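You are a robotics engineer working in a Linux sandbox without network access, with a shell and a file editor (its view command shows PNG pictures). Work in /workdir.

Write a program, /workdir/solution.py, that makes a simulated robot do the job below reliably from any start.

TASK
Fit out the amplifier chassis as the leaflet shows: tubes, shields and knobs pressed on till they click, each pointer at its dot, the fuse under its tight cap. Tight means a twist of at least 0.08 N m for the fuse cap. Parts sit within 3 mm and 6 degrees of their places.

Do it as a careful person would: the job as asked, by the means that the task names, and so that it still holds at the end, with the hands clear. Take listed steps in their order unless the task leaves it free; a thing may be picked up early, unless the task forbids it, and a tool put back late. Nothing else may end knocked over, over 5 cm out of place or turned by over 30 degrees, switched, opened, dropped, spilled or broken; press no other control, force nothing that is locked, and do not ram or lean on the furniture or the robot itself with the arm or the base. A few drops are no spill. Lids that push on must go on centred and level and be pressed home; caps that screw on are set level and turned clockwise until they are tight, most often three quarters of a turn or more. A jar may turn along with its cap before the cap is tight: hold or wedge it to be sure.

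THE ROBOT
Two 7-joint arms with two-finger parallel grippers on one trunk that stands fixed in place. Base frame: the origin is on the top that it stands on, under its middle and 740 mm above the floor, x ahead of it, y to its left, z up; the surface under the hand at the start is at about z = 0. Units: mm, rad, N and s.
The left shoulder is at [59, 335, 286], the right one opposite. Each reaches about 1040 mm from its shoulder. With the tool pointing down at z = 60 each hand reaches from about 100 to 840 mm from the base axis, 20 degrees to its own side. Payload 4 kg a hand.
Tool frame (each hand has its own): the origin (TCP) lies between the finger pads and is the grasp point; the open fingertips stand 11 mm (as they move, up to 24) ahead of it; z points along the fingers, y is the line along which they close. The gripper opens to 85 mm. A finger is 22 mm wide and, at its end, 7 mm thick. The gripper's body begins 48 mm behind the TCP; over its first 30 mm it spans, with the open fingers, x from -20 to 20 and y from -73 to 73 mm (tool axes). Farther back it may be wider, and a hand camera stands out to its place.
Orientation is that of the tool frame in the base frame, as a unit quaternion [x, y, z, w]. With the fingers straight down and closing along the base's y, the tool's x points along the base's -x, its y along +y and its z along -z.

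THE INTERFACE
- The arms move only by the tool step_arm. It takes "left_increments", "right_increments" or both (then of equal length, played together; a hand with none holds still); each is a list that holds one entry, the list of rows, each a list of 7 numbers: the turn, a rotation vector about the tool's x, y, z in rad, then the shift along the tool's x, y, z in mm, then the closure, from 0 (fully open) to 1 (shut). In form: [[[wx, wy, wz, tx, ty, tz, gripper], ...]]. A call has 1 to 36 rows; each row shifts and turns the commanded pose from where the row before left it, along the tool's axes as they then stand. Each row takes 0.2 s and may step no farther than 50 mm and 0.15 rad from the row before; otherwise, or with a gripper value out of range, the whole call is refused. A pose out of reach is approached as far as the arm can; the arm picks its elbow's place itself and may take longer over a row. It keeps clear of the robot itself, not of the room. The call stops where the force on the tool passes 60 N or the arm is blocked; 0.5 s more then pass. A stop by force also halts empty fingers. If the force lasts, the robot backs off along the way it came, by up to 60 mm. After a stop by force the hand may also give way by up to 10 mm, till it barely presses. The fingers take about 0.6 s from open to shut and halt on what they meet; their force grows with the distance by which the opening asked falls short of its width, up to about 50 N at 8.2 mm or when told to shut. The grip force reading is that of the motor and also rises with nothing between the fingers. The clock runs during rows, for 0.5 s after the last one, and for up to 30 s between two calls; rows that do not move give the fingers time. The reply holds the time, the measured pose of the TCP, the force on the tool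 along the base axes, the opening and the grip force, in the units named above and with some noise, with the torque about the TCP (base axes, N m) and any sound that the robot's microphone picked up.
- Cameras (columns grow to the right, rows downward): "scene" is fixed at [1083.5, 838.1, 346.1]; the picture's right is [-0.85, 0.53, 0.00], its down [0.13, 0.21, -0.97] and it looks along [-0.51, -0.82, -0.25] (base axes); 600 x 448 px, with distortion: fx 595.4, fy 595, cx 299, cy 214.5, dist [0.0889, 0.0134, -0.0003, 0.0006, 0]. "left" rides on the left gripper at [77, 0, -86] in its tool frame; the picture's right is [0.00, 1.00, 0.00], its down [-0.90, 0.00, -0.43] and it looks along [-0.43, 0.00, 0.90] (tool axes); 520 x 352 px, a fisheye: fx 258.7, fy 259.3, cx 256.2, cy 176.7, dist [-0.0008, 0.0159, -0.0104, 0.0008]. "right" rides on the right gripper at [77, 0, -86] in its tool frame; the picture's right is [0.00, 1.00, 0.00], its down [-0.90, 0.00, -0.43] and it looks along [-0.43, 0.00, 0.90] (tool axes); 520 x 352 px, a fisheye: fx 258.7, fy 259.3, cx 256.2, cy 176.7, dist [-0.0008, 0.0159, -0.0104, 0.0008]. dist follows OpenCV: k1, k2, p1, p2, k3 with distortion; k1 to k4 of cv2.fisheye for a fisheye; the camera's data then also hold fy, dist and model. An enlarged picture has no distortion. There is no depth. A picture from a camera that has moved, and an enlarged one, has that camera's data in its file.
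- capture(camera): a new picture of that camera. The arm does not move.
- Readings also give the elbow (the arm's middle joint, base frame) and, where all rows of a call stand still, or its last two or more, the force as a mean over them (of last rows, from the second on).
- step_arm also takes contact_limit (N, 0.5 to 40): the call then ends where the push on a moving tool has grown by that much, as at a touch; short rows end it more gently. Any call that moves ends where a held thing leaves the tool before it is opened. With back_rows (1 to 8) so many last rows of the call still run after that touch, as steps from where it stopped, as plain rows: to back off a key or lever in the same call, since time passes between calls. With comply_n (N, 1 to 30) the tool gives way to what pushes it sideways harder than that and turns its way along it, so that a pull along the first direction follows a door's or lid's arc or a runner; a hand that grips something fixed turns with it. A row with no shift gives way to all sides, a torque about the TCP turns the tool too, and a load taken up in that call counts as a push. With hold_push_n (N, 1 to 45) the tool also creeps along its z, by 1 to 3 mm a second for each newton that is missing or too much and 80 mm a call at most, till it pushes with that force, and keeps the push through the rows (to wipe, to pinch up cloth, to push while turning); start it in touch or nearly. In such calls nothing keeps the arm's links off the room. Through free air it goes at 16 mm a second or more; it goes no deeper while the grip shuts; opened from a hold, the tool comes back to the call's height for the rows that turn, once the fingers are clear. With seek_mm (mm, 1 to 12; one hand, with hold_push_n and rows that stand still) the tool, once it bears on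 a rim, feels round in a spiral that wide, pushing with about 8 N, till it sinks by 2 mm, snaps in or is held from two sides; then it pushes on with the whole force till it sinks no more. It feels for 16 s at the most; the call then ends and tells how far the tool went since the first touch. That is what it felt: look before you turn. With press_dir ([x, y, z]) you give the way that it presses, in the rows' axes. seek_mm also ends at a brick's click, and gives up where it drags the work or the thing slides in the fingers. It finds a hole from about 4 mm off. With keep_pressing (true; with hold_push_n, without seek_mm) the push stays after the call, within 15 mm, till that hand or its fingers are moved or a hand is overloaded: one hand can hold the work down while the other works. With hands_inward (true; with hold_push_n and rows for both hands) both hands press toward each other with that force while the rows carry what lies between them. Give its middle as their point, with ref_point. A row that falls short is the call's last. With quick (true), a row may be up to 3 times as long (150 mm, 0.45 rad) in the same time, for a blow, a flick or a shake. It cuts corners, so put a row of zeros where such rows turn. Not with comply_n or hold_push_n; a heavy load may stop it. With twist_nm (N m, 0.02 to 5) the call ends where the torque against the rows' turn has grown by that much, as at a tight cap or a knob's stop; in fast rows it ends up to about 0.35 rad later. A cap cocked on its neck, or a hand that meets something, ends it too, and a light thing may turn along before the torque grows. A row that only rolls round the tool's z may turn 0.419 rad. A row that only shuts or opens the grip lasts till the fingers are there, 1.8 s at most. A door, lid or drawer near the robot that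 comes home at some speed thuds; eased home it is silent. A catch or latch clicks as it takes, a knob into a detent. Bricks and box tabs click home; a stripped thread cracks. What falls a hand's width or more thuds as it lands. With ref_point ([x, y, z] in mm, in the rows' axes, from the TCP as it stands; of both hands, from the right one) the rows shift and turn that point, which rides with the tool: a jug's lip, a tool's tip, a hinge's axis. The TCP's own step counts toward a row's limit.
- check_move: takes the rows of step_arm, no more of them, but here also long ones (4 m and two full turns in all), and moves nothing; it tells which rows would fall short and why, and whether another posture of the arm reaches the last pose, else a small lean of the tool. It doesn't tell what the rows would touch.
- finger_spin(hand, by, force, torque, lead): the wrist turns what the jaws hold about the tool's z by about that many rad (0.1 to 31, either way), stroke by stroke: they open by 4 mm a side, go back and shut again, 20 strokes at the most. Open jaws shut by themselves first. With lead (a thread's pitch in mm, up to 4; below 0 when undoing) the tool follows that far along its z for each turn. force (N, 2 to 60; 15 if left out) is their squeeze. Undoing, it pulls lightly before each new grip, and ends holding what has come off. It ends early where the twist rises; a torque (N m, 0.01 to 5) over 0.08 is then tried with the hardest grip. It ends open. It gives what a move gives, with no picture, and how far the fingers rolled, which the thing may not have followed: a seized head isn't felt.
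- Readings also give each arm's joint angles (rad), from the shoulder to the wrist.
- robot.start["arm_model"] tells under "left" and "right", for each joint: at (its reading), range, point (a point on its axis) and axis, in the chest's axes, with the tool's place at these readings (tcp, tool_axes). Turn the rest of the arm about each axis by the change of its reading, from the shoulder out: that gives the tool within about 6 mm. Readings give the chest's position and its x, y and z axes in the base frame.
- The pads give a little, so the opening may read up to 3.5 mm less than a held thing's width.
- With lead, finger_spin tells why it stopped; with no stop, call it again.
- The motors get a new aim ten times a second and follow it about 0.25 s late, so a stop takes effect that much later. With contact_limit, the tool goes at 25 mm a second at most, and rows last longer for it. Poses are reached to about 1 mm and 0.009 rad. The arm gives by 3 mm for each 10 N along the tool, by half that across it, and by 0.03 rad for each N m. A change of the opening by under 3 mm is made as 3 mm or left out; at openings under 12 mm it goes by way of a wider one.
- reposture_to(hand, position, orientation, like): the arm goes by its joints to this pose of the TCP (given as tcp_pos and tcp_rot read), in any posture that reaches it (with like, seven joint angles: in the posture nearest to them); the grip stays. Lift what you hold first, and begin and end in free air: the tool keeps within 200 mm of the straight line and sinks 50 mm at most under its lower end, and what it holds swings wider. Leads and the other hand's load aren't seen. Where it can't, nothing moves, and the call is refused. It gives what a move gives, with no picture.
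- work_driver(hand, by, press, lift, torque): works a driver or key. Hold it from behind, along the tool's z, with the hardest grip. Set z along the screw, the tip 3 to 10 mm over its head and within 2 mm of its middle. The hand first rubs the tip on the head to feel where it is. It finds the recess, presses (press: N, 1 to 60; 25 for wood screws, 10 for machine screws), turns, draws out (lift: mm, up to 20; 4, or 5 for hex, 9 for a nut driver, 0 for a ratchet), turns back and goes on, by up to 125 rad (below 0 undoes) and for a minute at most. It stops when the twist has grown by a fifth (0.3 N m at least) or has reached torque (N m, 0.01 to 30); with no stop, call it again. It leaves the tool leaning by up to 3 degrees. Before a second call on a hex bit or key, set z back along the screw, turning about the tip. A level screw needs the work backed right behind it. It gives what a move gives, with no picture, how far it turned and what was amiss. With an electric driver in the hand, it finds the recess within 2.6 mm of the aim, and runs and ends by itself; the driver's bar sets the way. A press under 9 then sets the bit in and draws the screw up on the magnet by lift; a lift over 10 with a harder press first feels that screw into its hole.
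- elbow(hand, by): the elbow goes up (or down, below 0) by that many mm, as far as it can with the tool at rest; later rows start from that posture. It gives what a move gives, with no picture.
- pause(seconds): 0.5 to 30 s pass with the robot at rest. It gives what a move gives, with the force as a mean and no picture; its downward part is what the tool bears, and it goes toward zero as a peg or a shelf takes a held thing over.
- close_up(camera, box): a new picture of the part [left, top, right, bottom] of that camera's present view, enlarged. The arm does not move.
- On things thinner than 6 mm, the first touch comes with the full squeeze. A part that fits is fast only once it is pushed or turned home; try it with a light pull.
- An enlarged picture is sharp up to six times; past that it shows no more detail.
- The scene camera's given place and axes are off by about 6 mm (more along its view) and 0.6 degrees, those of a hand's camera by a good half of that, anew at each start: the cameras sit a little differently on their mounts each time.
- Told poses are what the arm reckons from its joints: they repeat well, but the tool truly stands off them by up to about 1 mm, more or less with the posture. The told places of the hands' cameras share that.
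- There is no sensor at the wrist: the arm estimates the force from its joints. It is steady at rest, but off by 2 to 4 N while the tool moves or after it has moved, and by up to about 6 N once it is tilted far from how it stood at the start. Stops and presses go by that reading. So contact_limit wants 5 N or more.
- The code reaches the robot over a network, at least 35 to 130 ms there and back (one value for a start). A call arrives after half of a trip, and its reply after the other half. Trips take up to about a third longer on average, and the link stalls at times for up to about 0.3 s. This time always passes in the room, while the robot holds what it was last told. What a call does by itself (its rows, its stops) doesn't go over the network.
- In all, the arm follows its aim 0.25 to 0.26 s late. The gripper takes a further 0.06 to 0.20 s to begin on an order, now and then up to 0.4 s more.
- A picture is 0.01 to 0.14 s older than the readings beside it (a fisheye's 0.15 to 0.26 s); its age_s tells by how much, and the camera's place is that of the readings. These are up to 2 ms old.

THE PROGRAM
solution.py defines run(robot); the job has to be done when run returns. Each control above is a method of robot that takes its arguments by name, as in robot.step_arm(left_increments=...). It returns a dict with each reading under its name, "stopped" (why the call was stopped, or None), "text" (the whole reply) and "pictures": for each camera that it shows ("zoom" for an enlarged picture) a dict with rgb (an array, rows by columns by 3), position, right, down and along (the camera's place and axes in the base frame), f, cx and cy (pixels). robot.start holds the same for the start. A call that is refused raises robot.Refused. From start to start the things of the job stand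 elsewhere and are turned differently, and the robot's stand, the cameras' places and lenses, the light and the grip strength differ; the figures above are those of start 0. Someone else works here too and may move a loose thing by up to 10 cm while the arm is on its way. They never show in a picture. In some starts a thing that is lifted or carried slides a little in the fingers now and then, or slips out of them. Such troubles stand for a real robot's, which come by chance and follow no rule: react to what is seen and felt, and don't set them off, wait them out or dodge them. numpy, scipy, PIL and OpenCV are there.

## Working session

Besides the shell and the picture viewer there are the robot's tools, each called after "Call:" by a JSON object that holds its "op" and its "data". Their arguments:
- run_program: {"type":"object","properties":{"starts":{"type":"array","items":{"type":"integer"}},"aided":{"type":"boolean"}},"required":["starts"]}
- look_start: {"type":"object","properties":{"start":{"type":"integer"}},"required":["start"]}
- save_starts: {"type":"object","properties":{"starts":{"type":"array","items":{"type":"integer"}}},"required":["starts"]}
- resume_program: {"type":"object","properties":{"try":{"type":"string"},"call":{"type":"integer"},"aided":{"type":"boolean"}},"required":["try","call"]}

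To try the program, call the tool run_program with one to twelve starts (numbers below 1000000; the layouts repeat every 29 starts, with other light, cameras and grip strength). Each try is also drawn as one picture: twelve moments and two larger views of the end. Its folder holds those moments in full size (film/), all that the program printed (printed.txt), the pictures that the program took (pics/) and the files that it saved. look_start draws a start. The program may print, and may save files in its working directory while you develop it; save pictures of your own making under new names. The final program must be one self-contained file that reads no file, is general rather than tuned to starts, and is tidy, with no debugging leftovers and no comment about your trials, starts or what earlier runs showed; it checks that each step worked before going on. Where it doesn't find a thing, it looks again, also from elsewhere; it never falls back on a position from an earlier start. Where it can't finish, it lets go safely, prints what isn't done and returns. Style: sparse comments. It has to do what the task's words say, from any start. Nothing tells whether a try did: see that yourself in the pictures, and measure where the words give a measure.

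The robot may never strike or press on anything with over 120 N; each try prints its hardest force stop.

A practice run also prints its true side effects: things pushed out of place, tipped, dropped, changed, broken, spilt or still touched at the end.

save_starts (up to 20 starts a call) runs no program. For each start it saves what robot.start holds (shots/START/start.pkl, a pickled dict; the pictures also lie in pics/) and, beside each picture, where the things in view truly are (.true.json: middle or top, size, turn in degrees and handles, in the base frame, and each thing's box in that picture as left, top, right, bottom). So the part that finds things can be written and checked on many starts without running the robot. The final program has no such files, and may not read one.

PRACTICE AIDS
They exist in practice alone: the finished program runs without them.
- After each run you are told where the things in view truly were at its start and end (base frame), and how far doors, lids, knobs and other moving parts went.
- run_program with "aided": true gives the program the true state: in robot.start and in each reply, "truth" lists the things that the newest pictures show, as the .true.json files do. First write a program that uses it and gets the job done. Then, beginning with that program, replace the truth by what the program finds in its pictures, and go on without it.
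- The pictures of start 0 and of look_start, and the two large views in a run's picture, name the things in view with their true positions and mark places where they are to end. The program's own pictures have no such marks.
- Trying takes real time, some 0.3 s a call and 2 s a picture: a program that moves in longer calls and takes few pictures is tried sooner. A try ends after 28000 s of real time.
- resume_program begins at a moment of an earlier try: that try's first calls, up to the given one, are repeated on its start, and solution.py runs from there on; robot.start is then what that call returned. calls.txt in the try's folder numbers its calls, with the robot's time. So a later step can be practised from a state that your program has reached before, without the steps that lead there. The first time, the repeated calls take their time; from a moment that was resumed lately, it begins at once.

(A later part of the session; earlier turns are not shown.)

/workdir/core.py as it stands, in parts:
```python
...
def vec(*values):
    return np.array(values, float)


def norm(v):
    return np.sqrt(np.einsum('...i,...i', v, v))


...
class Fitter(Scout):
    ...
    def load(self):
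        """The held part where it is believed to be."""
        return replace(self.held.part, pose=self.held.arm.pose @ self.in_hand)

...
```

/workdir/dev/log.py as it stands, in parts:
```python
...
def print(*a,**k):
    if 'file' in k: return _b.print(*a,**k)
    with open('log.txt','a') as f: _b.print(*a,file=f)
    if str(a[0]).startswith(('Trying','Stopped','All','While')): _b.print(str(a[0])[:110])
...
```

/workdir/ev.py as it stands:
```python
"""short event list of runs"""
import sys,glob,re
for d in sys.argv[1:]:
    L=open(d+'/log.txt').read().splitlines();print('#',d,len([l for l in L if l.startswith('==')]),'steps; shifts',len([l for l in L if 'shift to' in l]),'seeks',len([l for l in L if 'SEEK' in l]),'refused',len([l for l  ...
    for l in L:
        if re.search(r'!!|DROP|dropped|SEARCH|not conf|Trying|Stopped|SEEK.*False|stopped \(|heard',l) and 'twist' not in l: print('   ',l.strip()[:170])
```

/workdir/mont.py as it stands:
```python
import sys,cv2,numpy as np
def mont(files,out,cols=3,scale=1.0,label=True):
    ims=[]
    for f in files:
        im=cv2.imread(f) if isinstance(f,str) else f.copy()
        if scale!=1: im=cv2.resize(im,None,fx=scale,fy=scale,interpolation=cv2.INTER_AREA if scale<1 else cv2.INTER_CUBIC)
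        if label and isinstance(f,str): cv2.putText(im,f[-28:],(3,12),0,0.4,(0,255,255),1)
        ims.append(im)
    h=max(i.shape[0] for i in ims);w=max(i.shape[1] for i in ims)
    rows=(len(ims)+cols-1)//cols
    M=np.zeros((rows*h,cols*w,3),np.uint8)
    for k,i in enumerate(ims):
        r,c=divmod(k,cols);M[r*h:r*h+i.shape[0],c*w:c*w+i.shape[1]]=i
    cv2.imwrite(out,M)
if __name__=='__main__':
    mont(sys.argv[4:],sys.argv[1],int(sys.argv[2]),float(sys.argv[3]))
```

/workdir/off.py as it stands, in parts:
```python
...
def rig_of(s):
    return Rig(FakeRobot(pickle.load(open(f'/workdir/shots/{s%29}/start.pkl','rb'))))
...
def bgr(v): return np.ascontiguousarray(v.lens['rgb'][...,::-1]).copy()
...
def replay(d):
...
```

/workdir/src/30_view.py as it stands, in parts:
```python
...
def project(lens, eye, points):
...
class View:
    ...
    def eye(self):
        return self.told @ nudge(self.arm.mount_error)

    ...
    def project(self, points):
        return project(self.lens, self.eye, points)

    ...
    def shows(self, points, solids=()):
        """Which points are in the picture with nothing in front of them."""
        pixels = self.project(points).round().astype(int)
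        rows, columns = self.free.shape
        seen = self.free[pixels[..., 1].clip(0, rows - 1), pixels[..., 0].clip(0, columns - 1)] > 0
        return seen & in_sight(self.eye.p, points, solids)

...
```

Call:
{"op": "run_program", "data": {"starts": [21,22,23,24,25,26,27,28], "aided": true}}

```text
start 21: the program ran to its end; ended at 1605 s after 873 calls; force stops 0; side effects: none; picture: runs/031_start21/film.png
truly, at the start (base frame, mm): amplifier chassis middle [689.0, 6.0, 58.0], turned 92.0 degrees; cartridge fuse middle [761.0, -253.0, 22.0], turned 93.0 degrees; rectifier tube middle [565.0, -254.0, 16.0], turned -6.0 degrees; power tube middle [576.0, -336.0, 44.0], turned 38.0 degrees; power tube middle [412.0, -216.0, 16.0], turned -167.0 degrees; preamp tube middle [683.0, -402.0, 11.0], turned -108.0 degrees; preamp tube middle [721.0, -284.0, 41.0], turned 93.0 degrees; preamp tube middle [718.0, -226.0, 41.0], turned 93.0 degrees; tube shield middle [553.0, 258.0, 15.0], turned -100.0 degrees; tube shield middle [493.0, 363.0, 15.0], turned 107.0 degrees; tube shield middle [561.0, 351.0, 15.0], turned 74.0 degrees; fuse cap middle [775.0, 324.0, 12.0], turned -21.0 degrees; red pointer knob middle [627.0, 355.0, 9.0], turned -22.0 degrees; black pointer knob middle [690.0, 228.0, 9.0], turned 170.0 degrees; black pointer knob middle [768.0, 401.0, 9.0], turned 173.0 degrees; cream pointer knob middle [546.0, 160.0, 9.0], turned -108.0 degrees
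truly, at the end (base frame, mm): amplifier chassis middle [689.0, 6.0, 58.0], turned 92.0 degrees; rectifier tube middle [635.0, -56.0, 95.0], turned 130.0 degrees; power tube middle [633.0, 4.0, 101.0], turned 67.0 degrees; power tube middle [631.0, 64.0, 101.0], turned 72.0 degrees; preamp tube middle [688.0, 96.0, 86.0], turned 55.0 degrees; preamp tube middle [690.0, 36.0, 86.0], turned 122.0 degrees; preamp tube middle [692.0, -24.0, 86.0], turned 111.0 degrees; tube shield middle [690.0, 36.0, 89.0], turned 85.0 degrees; tube shield middle [688.0, 96.0, 89.0], turned 121.0 degrees; tube shield middle [692.0, -24.0, 89.0], turned 81.0 degrees; fuse cap middle [705.0, -119.0, 81.0], turned -65.0 degrees; red pointer knob middle [750.0, -82.0, 67.0], turned 91.0 degrees; black pointer knob middle [746.0, 38.0, 67.0], turned 91.0 degrees; black pointer knob middle [748.0, -22.0, 67.0], turned 92.0 degrees; cream pointer knob middle [744.0, 98.0, 67.0], turned 91.0 degrees; pickup leaflet middle [424.0, -480.0, 133.0], turned -90.0 degrees
Trying again: the black knob has been moved.
Trying again: a black knob is not where it was.
All parts are fitted.

start 22: the program ran to its end; ended at 1736 s after 953 calls; force stops 0; side effects: none; picture: runs/031_start22/film.png
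truly, at the start (base frame, mm): amplifier chassis middle [700.0, 70.0, 58.0], turned 90.0 degrees; cartridge fuse middle [772.0, -206.0, 22.0], turned 90.0 degrees; rectifier tube middle [594.0, -229.0, 16.0], turned -111.0 degrees; power tube middle [773.0, -350.0, 16.0], turned -114.0 degrees; power tube middle [606.0, -161.0, 16.0], turned 177.0 degrees; preamp tube middle [730.0, -293.0, 41.0], turned 90.0 degrees; preamp tube middle [730.0, -235.0, 41.0], turned 90.0 degrees; preamp tube middle [738.0, -136.0, 11.0], turned 174.0 degrees; tube shield middle [632.0, 321.0, 15.0], turned 60.0 degrees; tube shield middle [439.0, 381.0, 15.0], turned 26.0 degrees; tube shield middle [523.0, 405.0, 15.0], turned -2.0 degrees; fuse cap middle [835.0, 307.0, 12.0], turned 99.0 degrees; red pointer knob middle [709.0, 390.0, 9.0], turned 140.0 degrees; black pointer knob middle [770.0, 328.0, 9.0], turned 52.0 degrees; black pointer knob middle [832.0, 454.0, 9.0], turned -26.0 degrees; cream pointer knob middle [698.0, 328.0, 9.0], turned 142.0 degrees
truly, at the end (base frame, mm): amplifier chassis middle [700.0, 70.0, 58.0], turned 90.0 degrees; cartridge fuse middle [711.0, -56.0, 71.0], turned -96.0 degrees; rectifier tube middle [644.0, 10.0, 95.0], turned 139.0 degrees; power tube middle [644.0, 70.0, 101.0], turned 142.0 degrees; power tube middle [644.0, 130.0, 101.0], turned 106.0 degrees; preamp tube middle [702.0, 40.0, 86.0], turned 60.0 degrees; preamp tube middle [702.0, 100.0, 86.0], turned 50.0 degrees; preamp tube middle [702.0, 160.0, 86.0], turned 96.0 degrees; tube shield middle [702.0, 160.0, 89.0], turned 15.0 degrees; tube shield middle [702.0, 40.0, 89.0], turned 78.0 degrees; tube shield middle [702.0, 100.0, 89.0], turned 80.0 degrees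; fuse cap middle [712.0, -55.0, 81.0], turned 85.0 degrees; red pointer knob middle [758.0, -20.0, 67.0], turned 89.0 degrees; black pointer knob middle [758.0, 40.0, 67.0], turned 90.0 degrees; black pointer knob middle [758.0, 100.0, 67.0], turned 91.0 degrees; cream pointer knob middle [758.0, 160.0, 67.0], turned 90.0 degrees
Trying again: no power tube could be taken.
Trying again: the tube shield has been moved.
Trying again: a tube shield is not where it was.
All parts are fitted.

start 23: the program ran to its end; ended at 1404 s after 846 calls; force stops 0; side effects: none; picture: runs/031_start23/film.png
truly, at the start (base frame, mm): amplifier chassis middle [753.0, 401.0, 58.0], turned 93.0 degrees; cartridge fuse middle [772.0, 144.0, 22.0], turned 90.0 degrees; rectifier tube middle [606.0, 90.0, 16.0], turned 93.0 degrees; power tube middle [685.0, 10.0, 16.0], turned -103.0 degrees; power tube middle [569.0, 197.0, 16.0], turned -3.0 degrees; preamp tube middle [704.0, -34.0, 11.0], turned -54.0 degrees; preamp tube middle [730.0, 115.0, 41.0], turned 90.0 degrees; preamp tube middle [730.0, 173.0, 41.0], turned 90.0 degrees; tube shield middle [623.0, 632.0, 32.0], turned 104.0 degrees; tube shield middle [599.0, 708.0, 32.0], turned 109.0 degrees; tube shield middle [686.0, 802.0, 15.0], turned 91.0 degrees; fuse cap middle [792.0, 744.0, 12.0], turned -138.0 degrees; red pointer knob middle [613.0, 761.0, 9.0], turned 154.0 degrees; black pointer knob middle [844.0, 664.0, 9.0], turned -31.0 degrees; black pointer knob middle [775.0, 688.0, 9.0], turned 122.0 degrees; cream pointer knob middle [600.0, 556.0, 9.0], turned 141.0 degrees
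truly, at the end (base frame, mm): amplifier chassis middle [753.0, 401.0, 58.0], turned 93.0 degrees; cartridge fuse middle [772.0, 144.0, 22.0], turned 90.0 degrees; rectifier tube middle [701.0, 338.0, 95.0], turned 81.0 degrees; power tube middle [685.0, 10.0, 16.0], turned -103.0 degrees; power tube middle [697.0, 398.0, 101.0], turned 124.0 degrees; preamp tube middle [704.0, -34.0, 11.0], turned -54.0 degrees; preamp tube middle [730.0, 115.0, 41.0], turned 90.0 degrees; preamp tube middle [730.0, 173.0, 41.0], turned 90.0 degrees; tube shield middle [623.0, 632.0, 32.0], turned 104.0 degrees; tube shield middle [599.0, 708.0, 32.0], turned 109.0 degrees; tube shield middle [686.0, 802.0, 15.0], turned 91.0 degrees; fuse cap middle [792.0, 744.0, 12.0], turned -138.0 degrees; red pointer knob middle [613.0, 761.0, 9.0], turned 154.0 degrees; black pointer knob middle [844.0, 664.0, 9.0], turned -31.0 degrees; black pointer knob middle [775.0, 688.0, 9.0], turned 122.0 degrees; cream pointer knob middle [600.0, 556.0, 9.0], turned 141.0 degrees
Trying again: no power tube could be taken.
Trying again: no power tube could be taken.
Trying again: no power tube could be taken.
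Trying again: no power tube could be taken.
Trying again: no power tube could be taken.
Trying again: no power tube could be taken.
Trying again: no power tube could be taken.
Trying again: no power tube could be taken.
Trying again: no power tube could be taken.
Trying again: a power tube is not where it was.
Trying again: no power tube could be taken.
Trying again: no power tube could be taken.
Trying again: no power tube could be taken.
Trying again: no power tube could be taken.
Stopped: no power tube could be taken. Not done: power tube, preamp tube, preamp tube, preamp tube, tube shiel

start 24: the program ran to its end; ended at 2460 s after 1462 calls; force stops 0; side effects: none; picture: runs/031_start24/film.png
truly, at the start (base frame, mm): amplifier chassis middle [626.0, 11.0, 58.0], turned 91.0 degrees; cartridge fuse middle [774.0, -288.0, 22.0], turned 82.0 degrees; rectifier tube middle [664.0, -301.0, 48.0], turned 82.0 degrees; power tube middle [596.0, -344.0, 16.0], turned 136.0 degrees; power tube middle [672.0, -243.0, 54.0], turned 82.0 degrees; preamp tube middle [690.0, -433.0, 11.0], turned 2.0 degrees; preamp tube middle [728.0, -310.0, 41.0], turned 82.0 degrees; preamp tube middle [737.0, -253.0, 41.0], turned 82.0 degrees; tube shield middle [563.0, 258.0, 15.0], turned 114.0 degrees; tube shield middle [564.0, 337.0, 32.0], turned 105.0 degrees; tube shield middle [569.0, 400.0, 15.0], turned 160.0 degrees; fuse cap middle [718.0, 400.0, 12.0], turned -31.0 degrees; red pointer knob middle [765.0, 327.0, 9.0], turned -52.0 degrees; black pointer knob middle [800.0, 249.0, 9.0], turned -53.0 degrees; black pointer knob middle [672.0, 334.0, 9.0], turned 18.0 degrees; cream pointer knob middle [638.0, 237.0, 9.0], turned -112.0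 degrees
truly, at the end (base frame, mm): 
Trying again: the arm was held up on its way.
Trying again: no red knob could be taken.
Trying again: no red knob could be taken.
Trying again: no red knob could be taken.
Trying again: no red knob could be taken.
Trying again: no red knob could be taken.
Trying again: no red knob could be taken.
Trying again: no red knob could be taken.
Trying again: no red knob could be taken.
Trying again: no red knob could be taken.
Trying again: no red knob could be taken.
Trying again: no red knob could be taken.
Trying again: no red knob could be taken.
Trying again: no red knob could be taken.
Stopped: no red knob could be taken. Not done: red knob, black knob, black knob, cream knob.

start 25: the program ran to its end; ended at 2234 s after 1045 calls; force stops 0; side effects: none; picture: runs/031_start25/film.png
truly, at the start (base frame, mm): amplifier chassis middle [678.0, 0.0, 58.0], turned 88.0 degrees; rectifier tube middle [479.0, -202.0, 16.0], turned -108.0 degrees; power tube middle [542.0, -373.0, 17.0], turned 91.0 degrees; power tube middle [644.0, -234.0, 54.0], turned 90.0 degrees; preamp tube middle [655.0, -428.0, 11.0], turned -96.0 degrees; preamp tube middle [709.0, -292.0, 41.0], turned 90.0 degrees; preamp tube middle [709.0, -234.0, 41.0], turned 90.0 degrees; tube shield middle [588.0, 301.0, 15.0], turned 58.0 degrees; tube shield middle [367.0, 334.0, 15.0], turned 11.0 degrees; tube shield middle [509.0, 373.0, 15.0], turned 10.0 degrees; fuse cap middle [783.0, 302.0, 12.0], turned 178.0 degrees; red pointer knob middle [759.0, 351.0, 9.0], turned 171.0 degrees; black pointer knob middle [719.0, 275.0, 9.0], turned 135.0 degrees; black pointer knob middle [673.0, 343.0, 9.0], turned 56.0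 degrees; cream pointer knob middle [670.0, 218.0, 9.0], turned 47.0 degrees; amplifier leaflet middle [396.0, 70.0, 133.0], turned 90.0 degrees
truly, at the end (base frame, mm): amplifier chassis middle [678.0, 0.0, 58.0], turned 88.0 degrees; cartridge fuse middle [751.0, -263.0, 22.0], turned 90.0 degrees; rectifier tube middle [620.0, -58.0, 95.0], turned 119.0 degrees; power tube middle [560.0, -328.0, 16.0], turned 6.0 degrees; power tube middle [622.0, 2.0, 101.0], turned 88.0 degrees; preamp tube middle [655.0, -428.0, 11.0], turned -96.0 degrees; preamp tube middle [709.0, -292.0, 41.0], turned 90.0 degrees; preamp tube middle [709.0, -234.0, 41.0], turned 90.0 degrees; tube shield middle [588.0, 301.0, 15.0], turned 58.0 degrees; tube shield middle [367.0, 334.0, 15.0], turned 11.0 degrees; tube shield middle [509.0, 373.0, 15.0], turned 10.0 degrees; fuse cap middle [783.0, 302.0, 12.0], turned 178.0 degrees; red pointer knob middle [759.0, 351.0, 9.0], turned 171.0 degrees; black pointer knob middle [719.0, 275.0, 9.0], turned 135.0 degrees; black pointer knob middle [673.0, 343.0, 9.0], turned 56.0 degrees; cream pointer knob middle [670.0, 218.0, 9.0], turned 47.0 degrees
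Trying again: the power tube would not go in.
Trying again: the power tube would not go in.
Trying again: the power tube would not go in.
Trying again: the power tube would not go in.
Trying again: the power tube would not go in.
Trying again: the power tube would not go in.
Trying again: the power tube would not go in.
Trying again: the power tube would not go in.
Trying again: the power tube would not go in.
Trying again: the power tube would not go in.
Trying again: the power tube would not go in.
Trying again: the power tube would not go in.
Trying again: the power tube would not go in.
Stopped: it takes too many tries. Not done: power tube, preamp tube, preamp tube, preamp tube, tube shield, tu

start 26: the program ran to its end; ended at 1435 s after 782 calls; force stops 0; side effects: none; picture: runs/031_start26/film.png
truly, at the start (base frame, mm): amplifier chassis middle [667.0, 480.0, 58.0], turned 88.0 degrees; cartridge fuse middle [675.0, 162.0, 22.0], turned 70.0 degrees; rectifier tube middle [565.0, 171.0, 48.0], turned 70.0 degrees; power tube middle [501.0, 57.0, 16.0], turned -158.0 degrees; power tube middle [474.0, 235.0, 16.0], turned -57.0 degrees; preamp tube middle [597.0, 50.0, 11.0], turned 133.0 degrees; preamp tube middle [626.0, 149.0, 41.0], turned 70.0 degrees; preamp tube middle [636.0, 249.0, 11.0], turned 76.0 degrees; tube shield middle [495.0, 663.0, 15.0], turned -91.0 degrees; tube shield middle [524.0, 754.0, 15.0], turned -90.0 degrees; tube shield middle [436.0, 834.0, 15.0], turned 145.0 degrees; fuse cap middle [687.0, 817.0, 12.0], turned 135.0 degrees; red pointer knob middle [632.0, 777.0, 9.0], turned 100.0 degrees; black pointer knob middle [578.0, 757.0, 9.0], turned 155.0 degrees; black pointer knob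 middle [547.0, 863.0, 9.0], turned -76.0 degrees; cream pointer knob middle [618.0, 703.0, 9.0], turned -152.0 degrees
truly, at the end (base frame, mm): amplifier chassis middle [667.0, 480.0, 58.0], turned 88.0 degrees; rectifier tube middle [609.0, 422.0, 95.0], turned 148.0 degrees; power tube middle [613.0, 542.0, 101.0], turned 54.0 degrees; power tube middle [611.0, 482.0, 101.0], turned 127.0 degrees; preamp tube middle [672.0, 570.0, 86.0], turned -82.0 degrees; preamp tube middle [668.0, 450.0, 86.0], turned 98.0 degrees; preamp tube middle [670.0, 510.0, 86.0], turned -104.0 degrees; tube shield middle [670.0, 510.0, 89.0], turned -74.0 degrees; tube shield middle [672.0, 570.0, 89.0], turned 118.0 degrees; tube shield middle [668.0, 450.0, 89.0], turned -71.0 degrees; fuse cap middle [675.0, 355.0, 81.0], turned 74.0 degrees; red pointer knob middle [722.0, 388.0, 67.0], turned 89.0 degrees; black pointer knob middle [724.0, 448.0, 67.0], turned 88.0 degrees; black pointer knob middle [726.0, 508.0, 67.0], turned 88.0 degrees; cream pointer knob middle [728.0, 568.0, 67.0], turned 89.0 degrees; amplifier leaflet middle [347.0, 520.0, 133.0], turned 90.0 degrees
Trying again: the black knob has been moved.
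Trying again: a black knob is not where it was.
All parts are fitted.

start 27: the program ran to its end; ended at 1386 s after 801 calls; force stops 0; side effects: none; picture: runs/031_start27/film.png
truly, at the start (base frame, mm): amplifier chassis middle [637.0, 457.0, 58.0], turned 92.0 degrees; rectifier tube middle [500.0, 97.0, 16.0], turned -156.0 degrees; power tube middle [529.0, 16.0, 16.0], turned -92.0 degrees; power tube middle [565.0, 223.0, 54.0], turned 90.0 degrees; preamp tube middle [653.0, 35.0, 11.0], turned -172.0 degrees; preamp tube middle [630.0, 165.0, 41.0], turned 90.0 degrees; preamp tube middle [630.0, 223.0, 41.0], turned 90.0 degrees; tube shield middle [493.0, 681.0, 15.0], turned -70.0 degrees; tube shield middle [525.0, 759.0, 15.0], turned -167.0 degrees; tube shield middle [536.0, 834.0, 15.0], turned -81.0 degrees; fuse cap middle [700.0, 800.0, 12.0], turned 163.0 degrees; red pointer knob middle [616.0, 766.0, 9.0], turned 123.0 degrees; black pointer knob middle [726.0, 697.0, 9.0], turned -171.0 degrees; black pointer knob middle [653.0, 855.0, 9.0], turned -149.0 degrees; cream pointer knob middle [644.0, 712.0, 9.0], turned 114.0 degrees; amplifier leaflet middle [349.0, 550.0, 133.0], turned 91.0 degrees
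truly, at the end (base frame, mm): amplifier chassis middle [637.0, 457.0, 58.0], turned 92.0 degrees; rectifier tube middle [584.0, 394.0, 95.0], turned 142.0 degrees; power tube middle [579.0, 514.0, 101.0], turned 99.0 degrees; power tube middle [581.0, 454.0, 101.0], turned 103.0 degrees; preamp tube middle [635.0, 547.0, 86.0], turned -91.0 degrees; preamp tube middle [640.0, 427.0, 86.0], turned 135.0 degrees; preamp tube middle [638.0, 487.0, 86.0], turned 112.0 degrees; tube shield middle [635.0, 547.0, 89.0], turned -80.0 degrees; tube shield middle [638.0, 487.0, 89.0], turned -53.0 degrees; tube shield middle [640.0, 427.0, 89.0], turned -67.0 degrees; fuse cap middle [654.0, 332.0, 81.0], turned 160.0 degrees; red pointer knob middle [699.0, 369.0, 67.0], turned 94.0 degrees; black pointer knob middle [696.0, 429.0, 67.0], turned 90.0 degrees; black pointer knob middle [694.0, 489.0, 67.0], turned 93.0 degrees; cream pointer knob middle [691.0, 549.0, 67.0], turned 93.0 degrees; amplifier leaflet middle [349.0, 550.0, 133.0], turned 91.0 degrees
All parts are fitted.

start 28: the program ran to its end; ended at 1373 s after 757 calls; force stops 0; side effects: none; picture: runs/031_start28/film.png
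truly, at the start (base frame, mm): amplifier chassis middle [558.0, 520.0, 58.0], turned -91.0 degrees; cartridge fuse middle [672.0, 244.0, 22.0], turned 90.0 degrees; rectifier tube middle [565.0, 215.0, 48.0], turned 90.0 degrees; power tube middle [506.0, 112.0, 16.0], turned -168.0 degrees; power tube middle [461.0, 267.0, 16.0], turned 13.0 degrees; preamp tube middle [652.0, 82.0, 11.0], turned -131.0 degrees; preamp tube middle [630.0, 215.0, 41.0], turned 90.0 degrees; preamp tube middle [630.0, 273.0, 41.0], turned 90.0 degrees; tube shield middle [521.0, 736.0, 32.0], turned 81.0 degrees; tube shield middle [461.0, 821.0, 32.0], turned 77.0 degrees; tube shield middle [444.0, 885.0, 15.0], turned -15.0 degrees; fuse cap middle [674.0, 846.0, 12.0], turned -109.0 degrees; red pointer knob middle [695.0, 737.0, 9.0], turned 144.0 degrees; black pointer knob middle [692.0, 634.0, 9.0], turned 93.0 degrees; black pointer knob middle [559.0, 872.0, 9.0], turned 177.0 degrees; cream pointer knob middle [587.0, 800.0, 9.0], turned 37.0 degrees
truly, at the end (base frame, mm): amplifier chassis middle [558.0, 520.0, 58.0], turned -91.0 degrees; rectifier tube middle [615.0, 578.0, 95.0], turned 169.0 degrees; power tube middle [614.0, 519.0, 101.0], turned -61.0 degrees; power tube middle [613.0, 459.0, 101.0], turned 126.0 degrees; preamp tube middle [554.0, 430.0, 86.0], turned 129.0 degrees; preamp tube middle [555.0, 490.0, 86.0], turned 109.0 degrees; preamp tube middle [557.0, 550.0, 86.0], turned 98.0 degrees; tube shield middle [555.0, 490.0, 89.0], turned 31.0 degrees; tube shield middle [557.0, 550.0, 89.0], turned 56.0 degrees; tube shield middle [554.0, 430.0, 89.0], turned -71.0 degrees; fuse cap middle [548.0, 645.0, 81.0], turned -155.0 degrees; red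 pointer knob middle [502.0, 611.0, 67.0], turned -91.0 degrees; black pointer knob middle [499.0, 491.0, 67.0], turned -90.0 degrees; black pointer knob middle [501.0, 551.0, 67.0], turned -91.0 degrees; cream pointer knob middle [498.0, 431.0, 67.0], turned -91.0 degrees; amplifier leaflet middle [347.0, 570.0, 133.0], turned 90.0 degrees
All parts are fitted.
```

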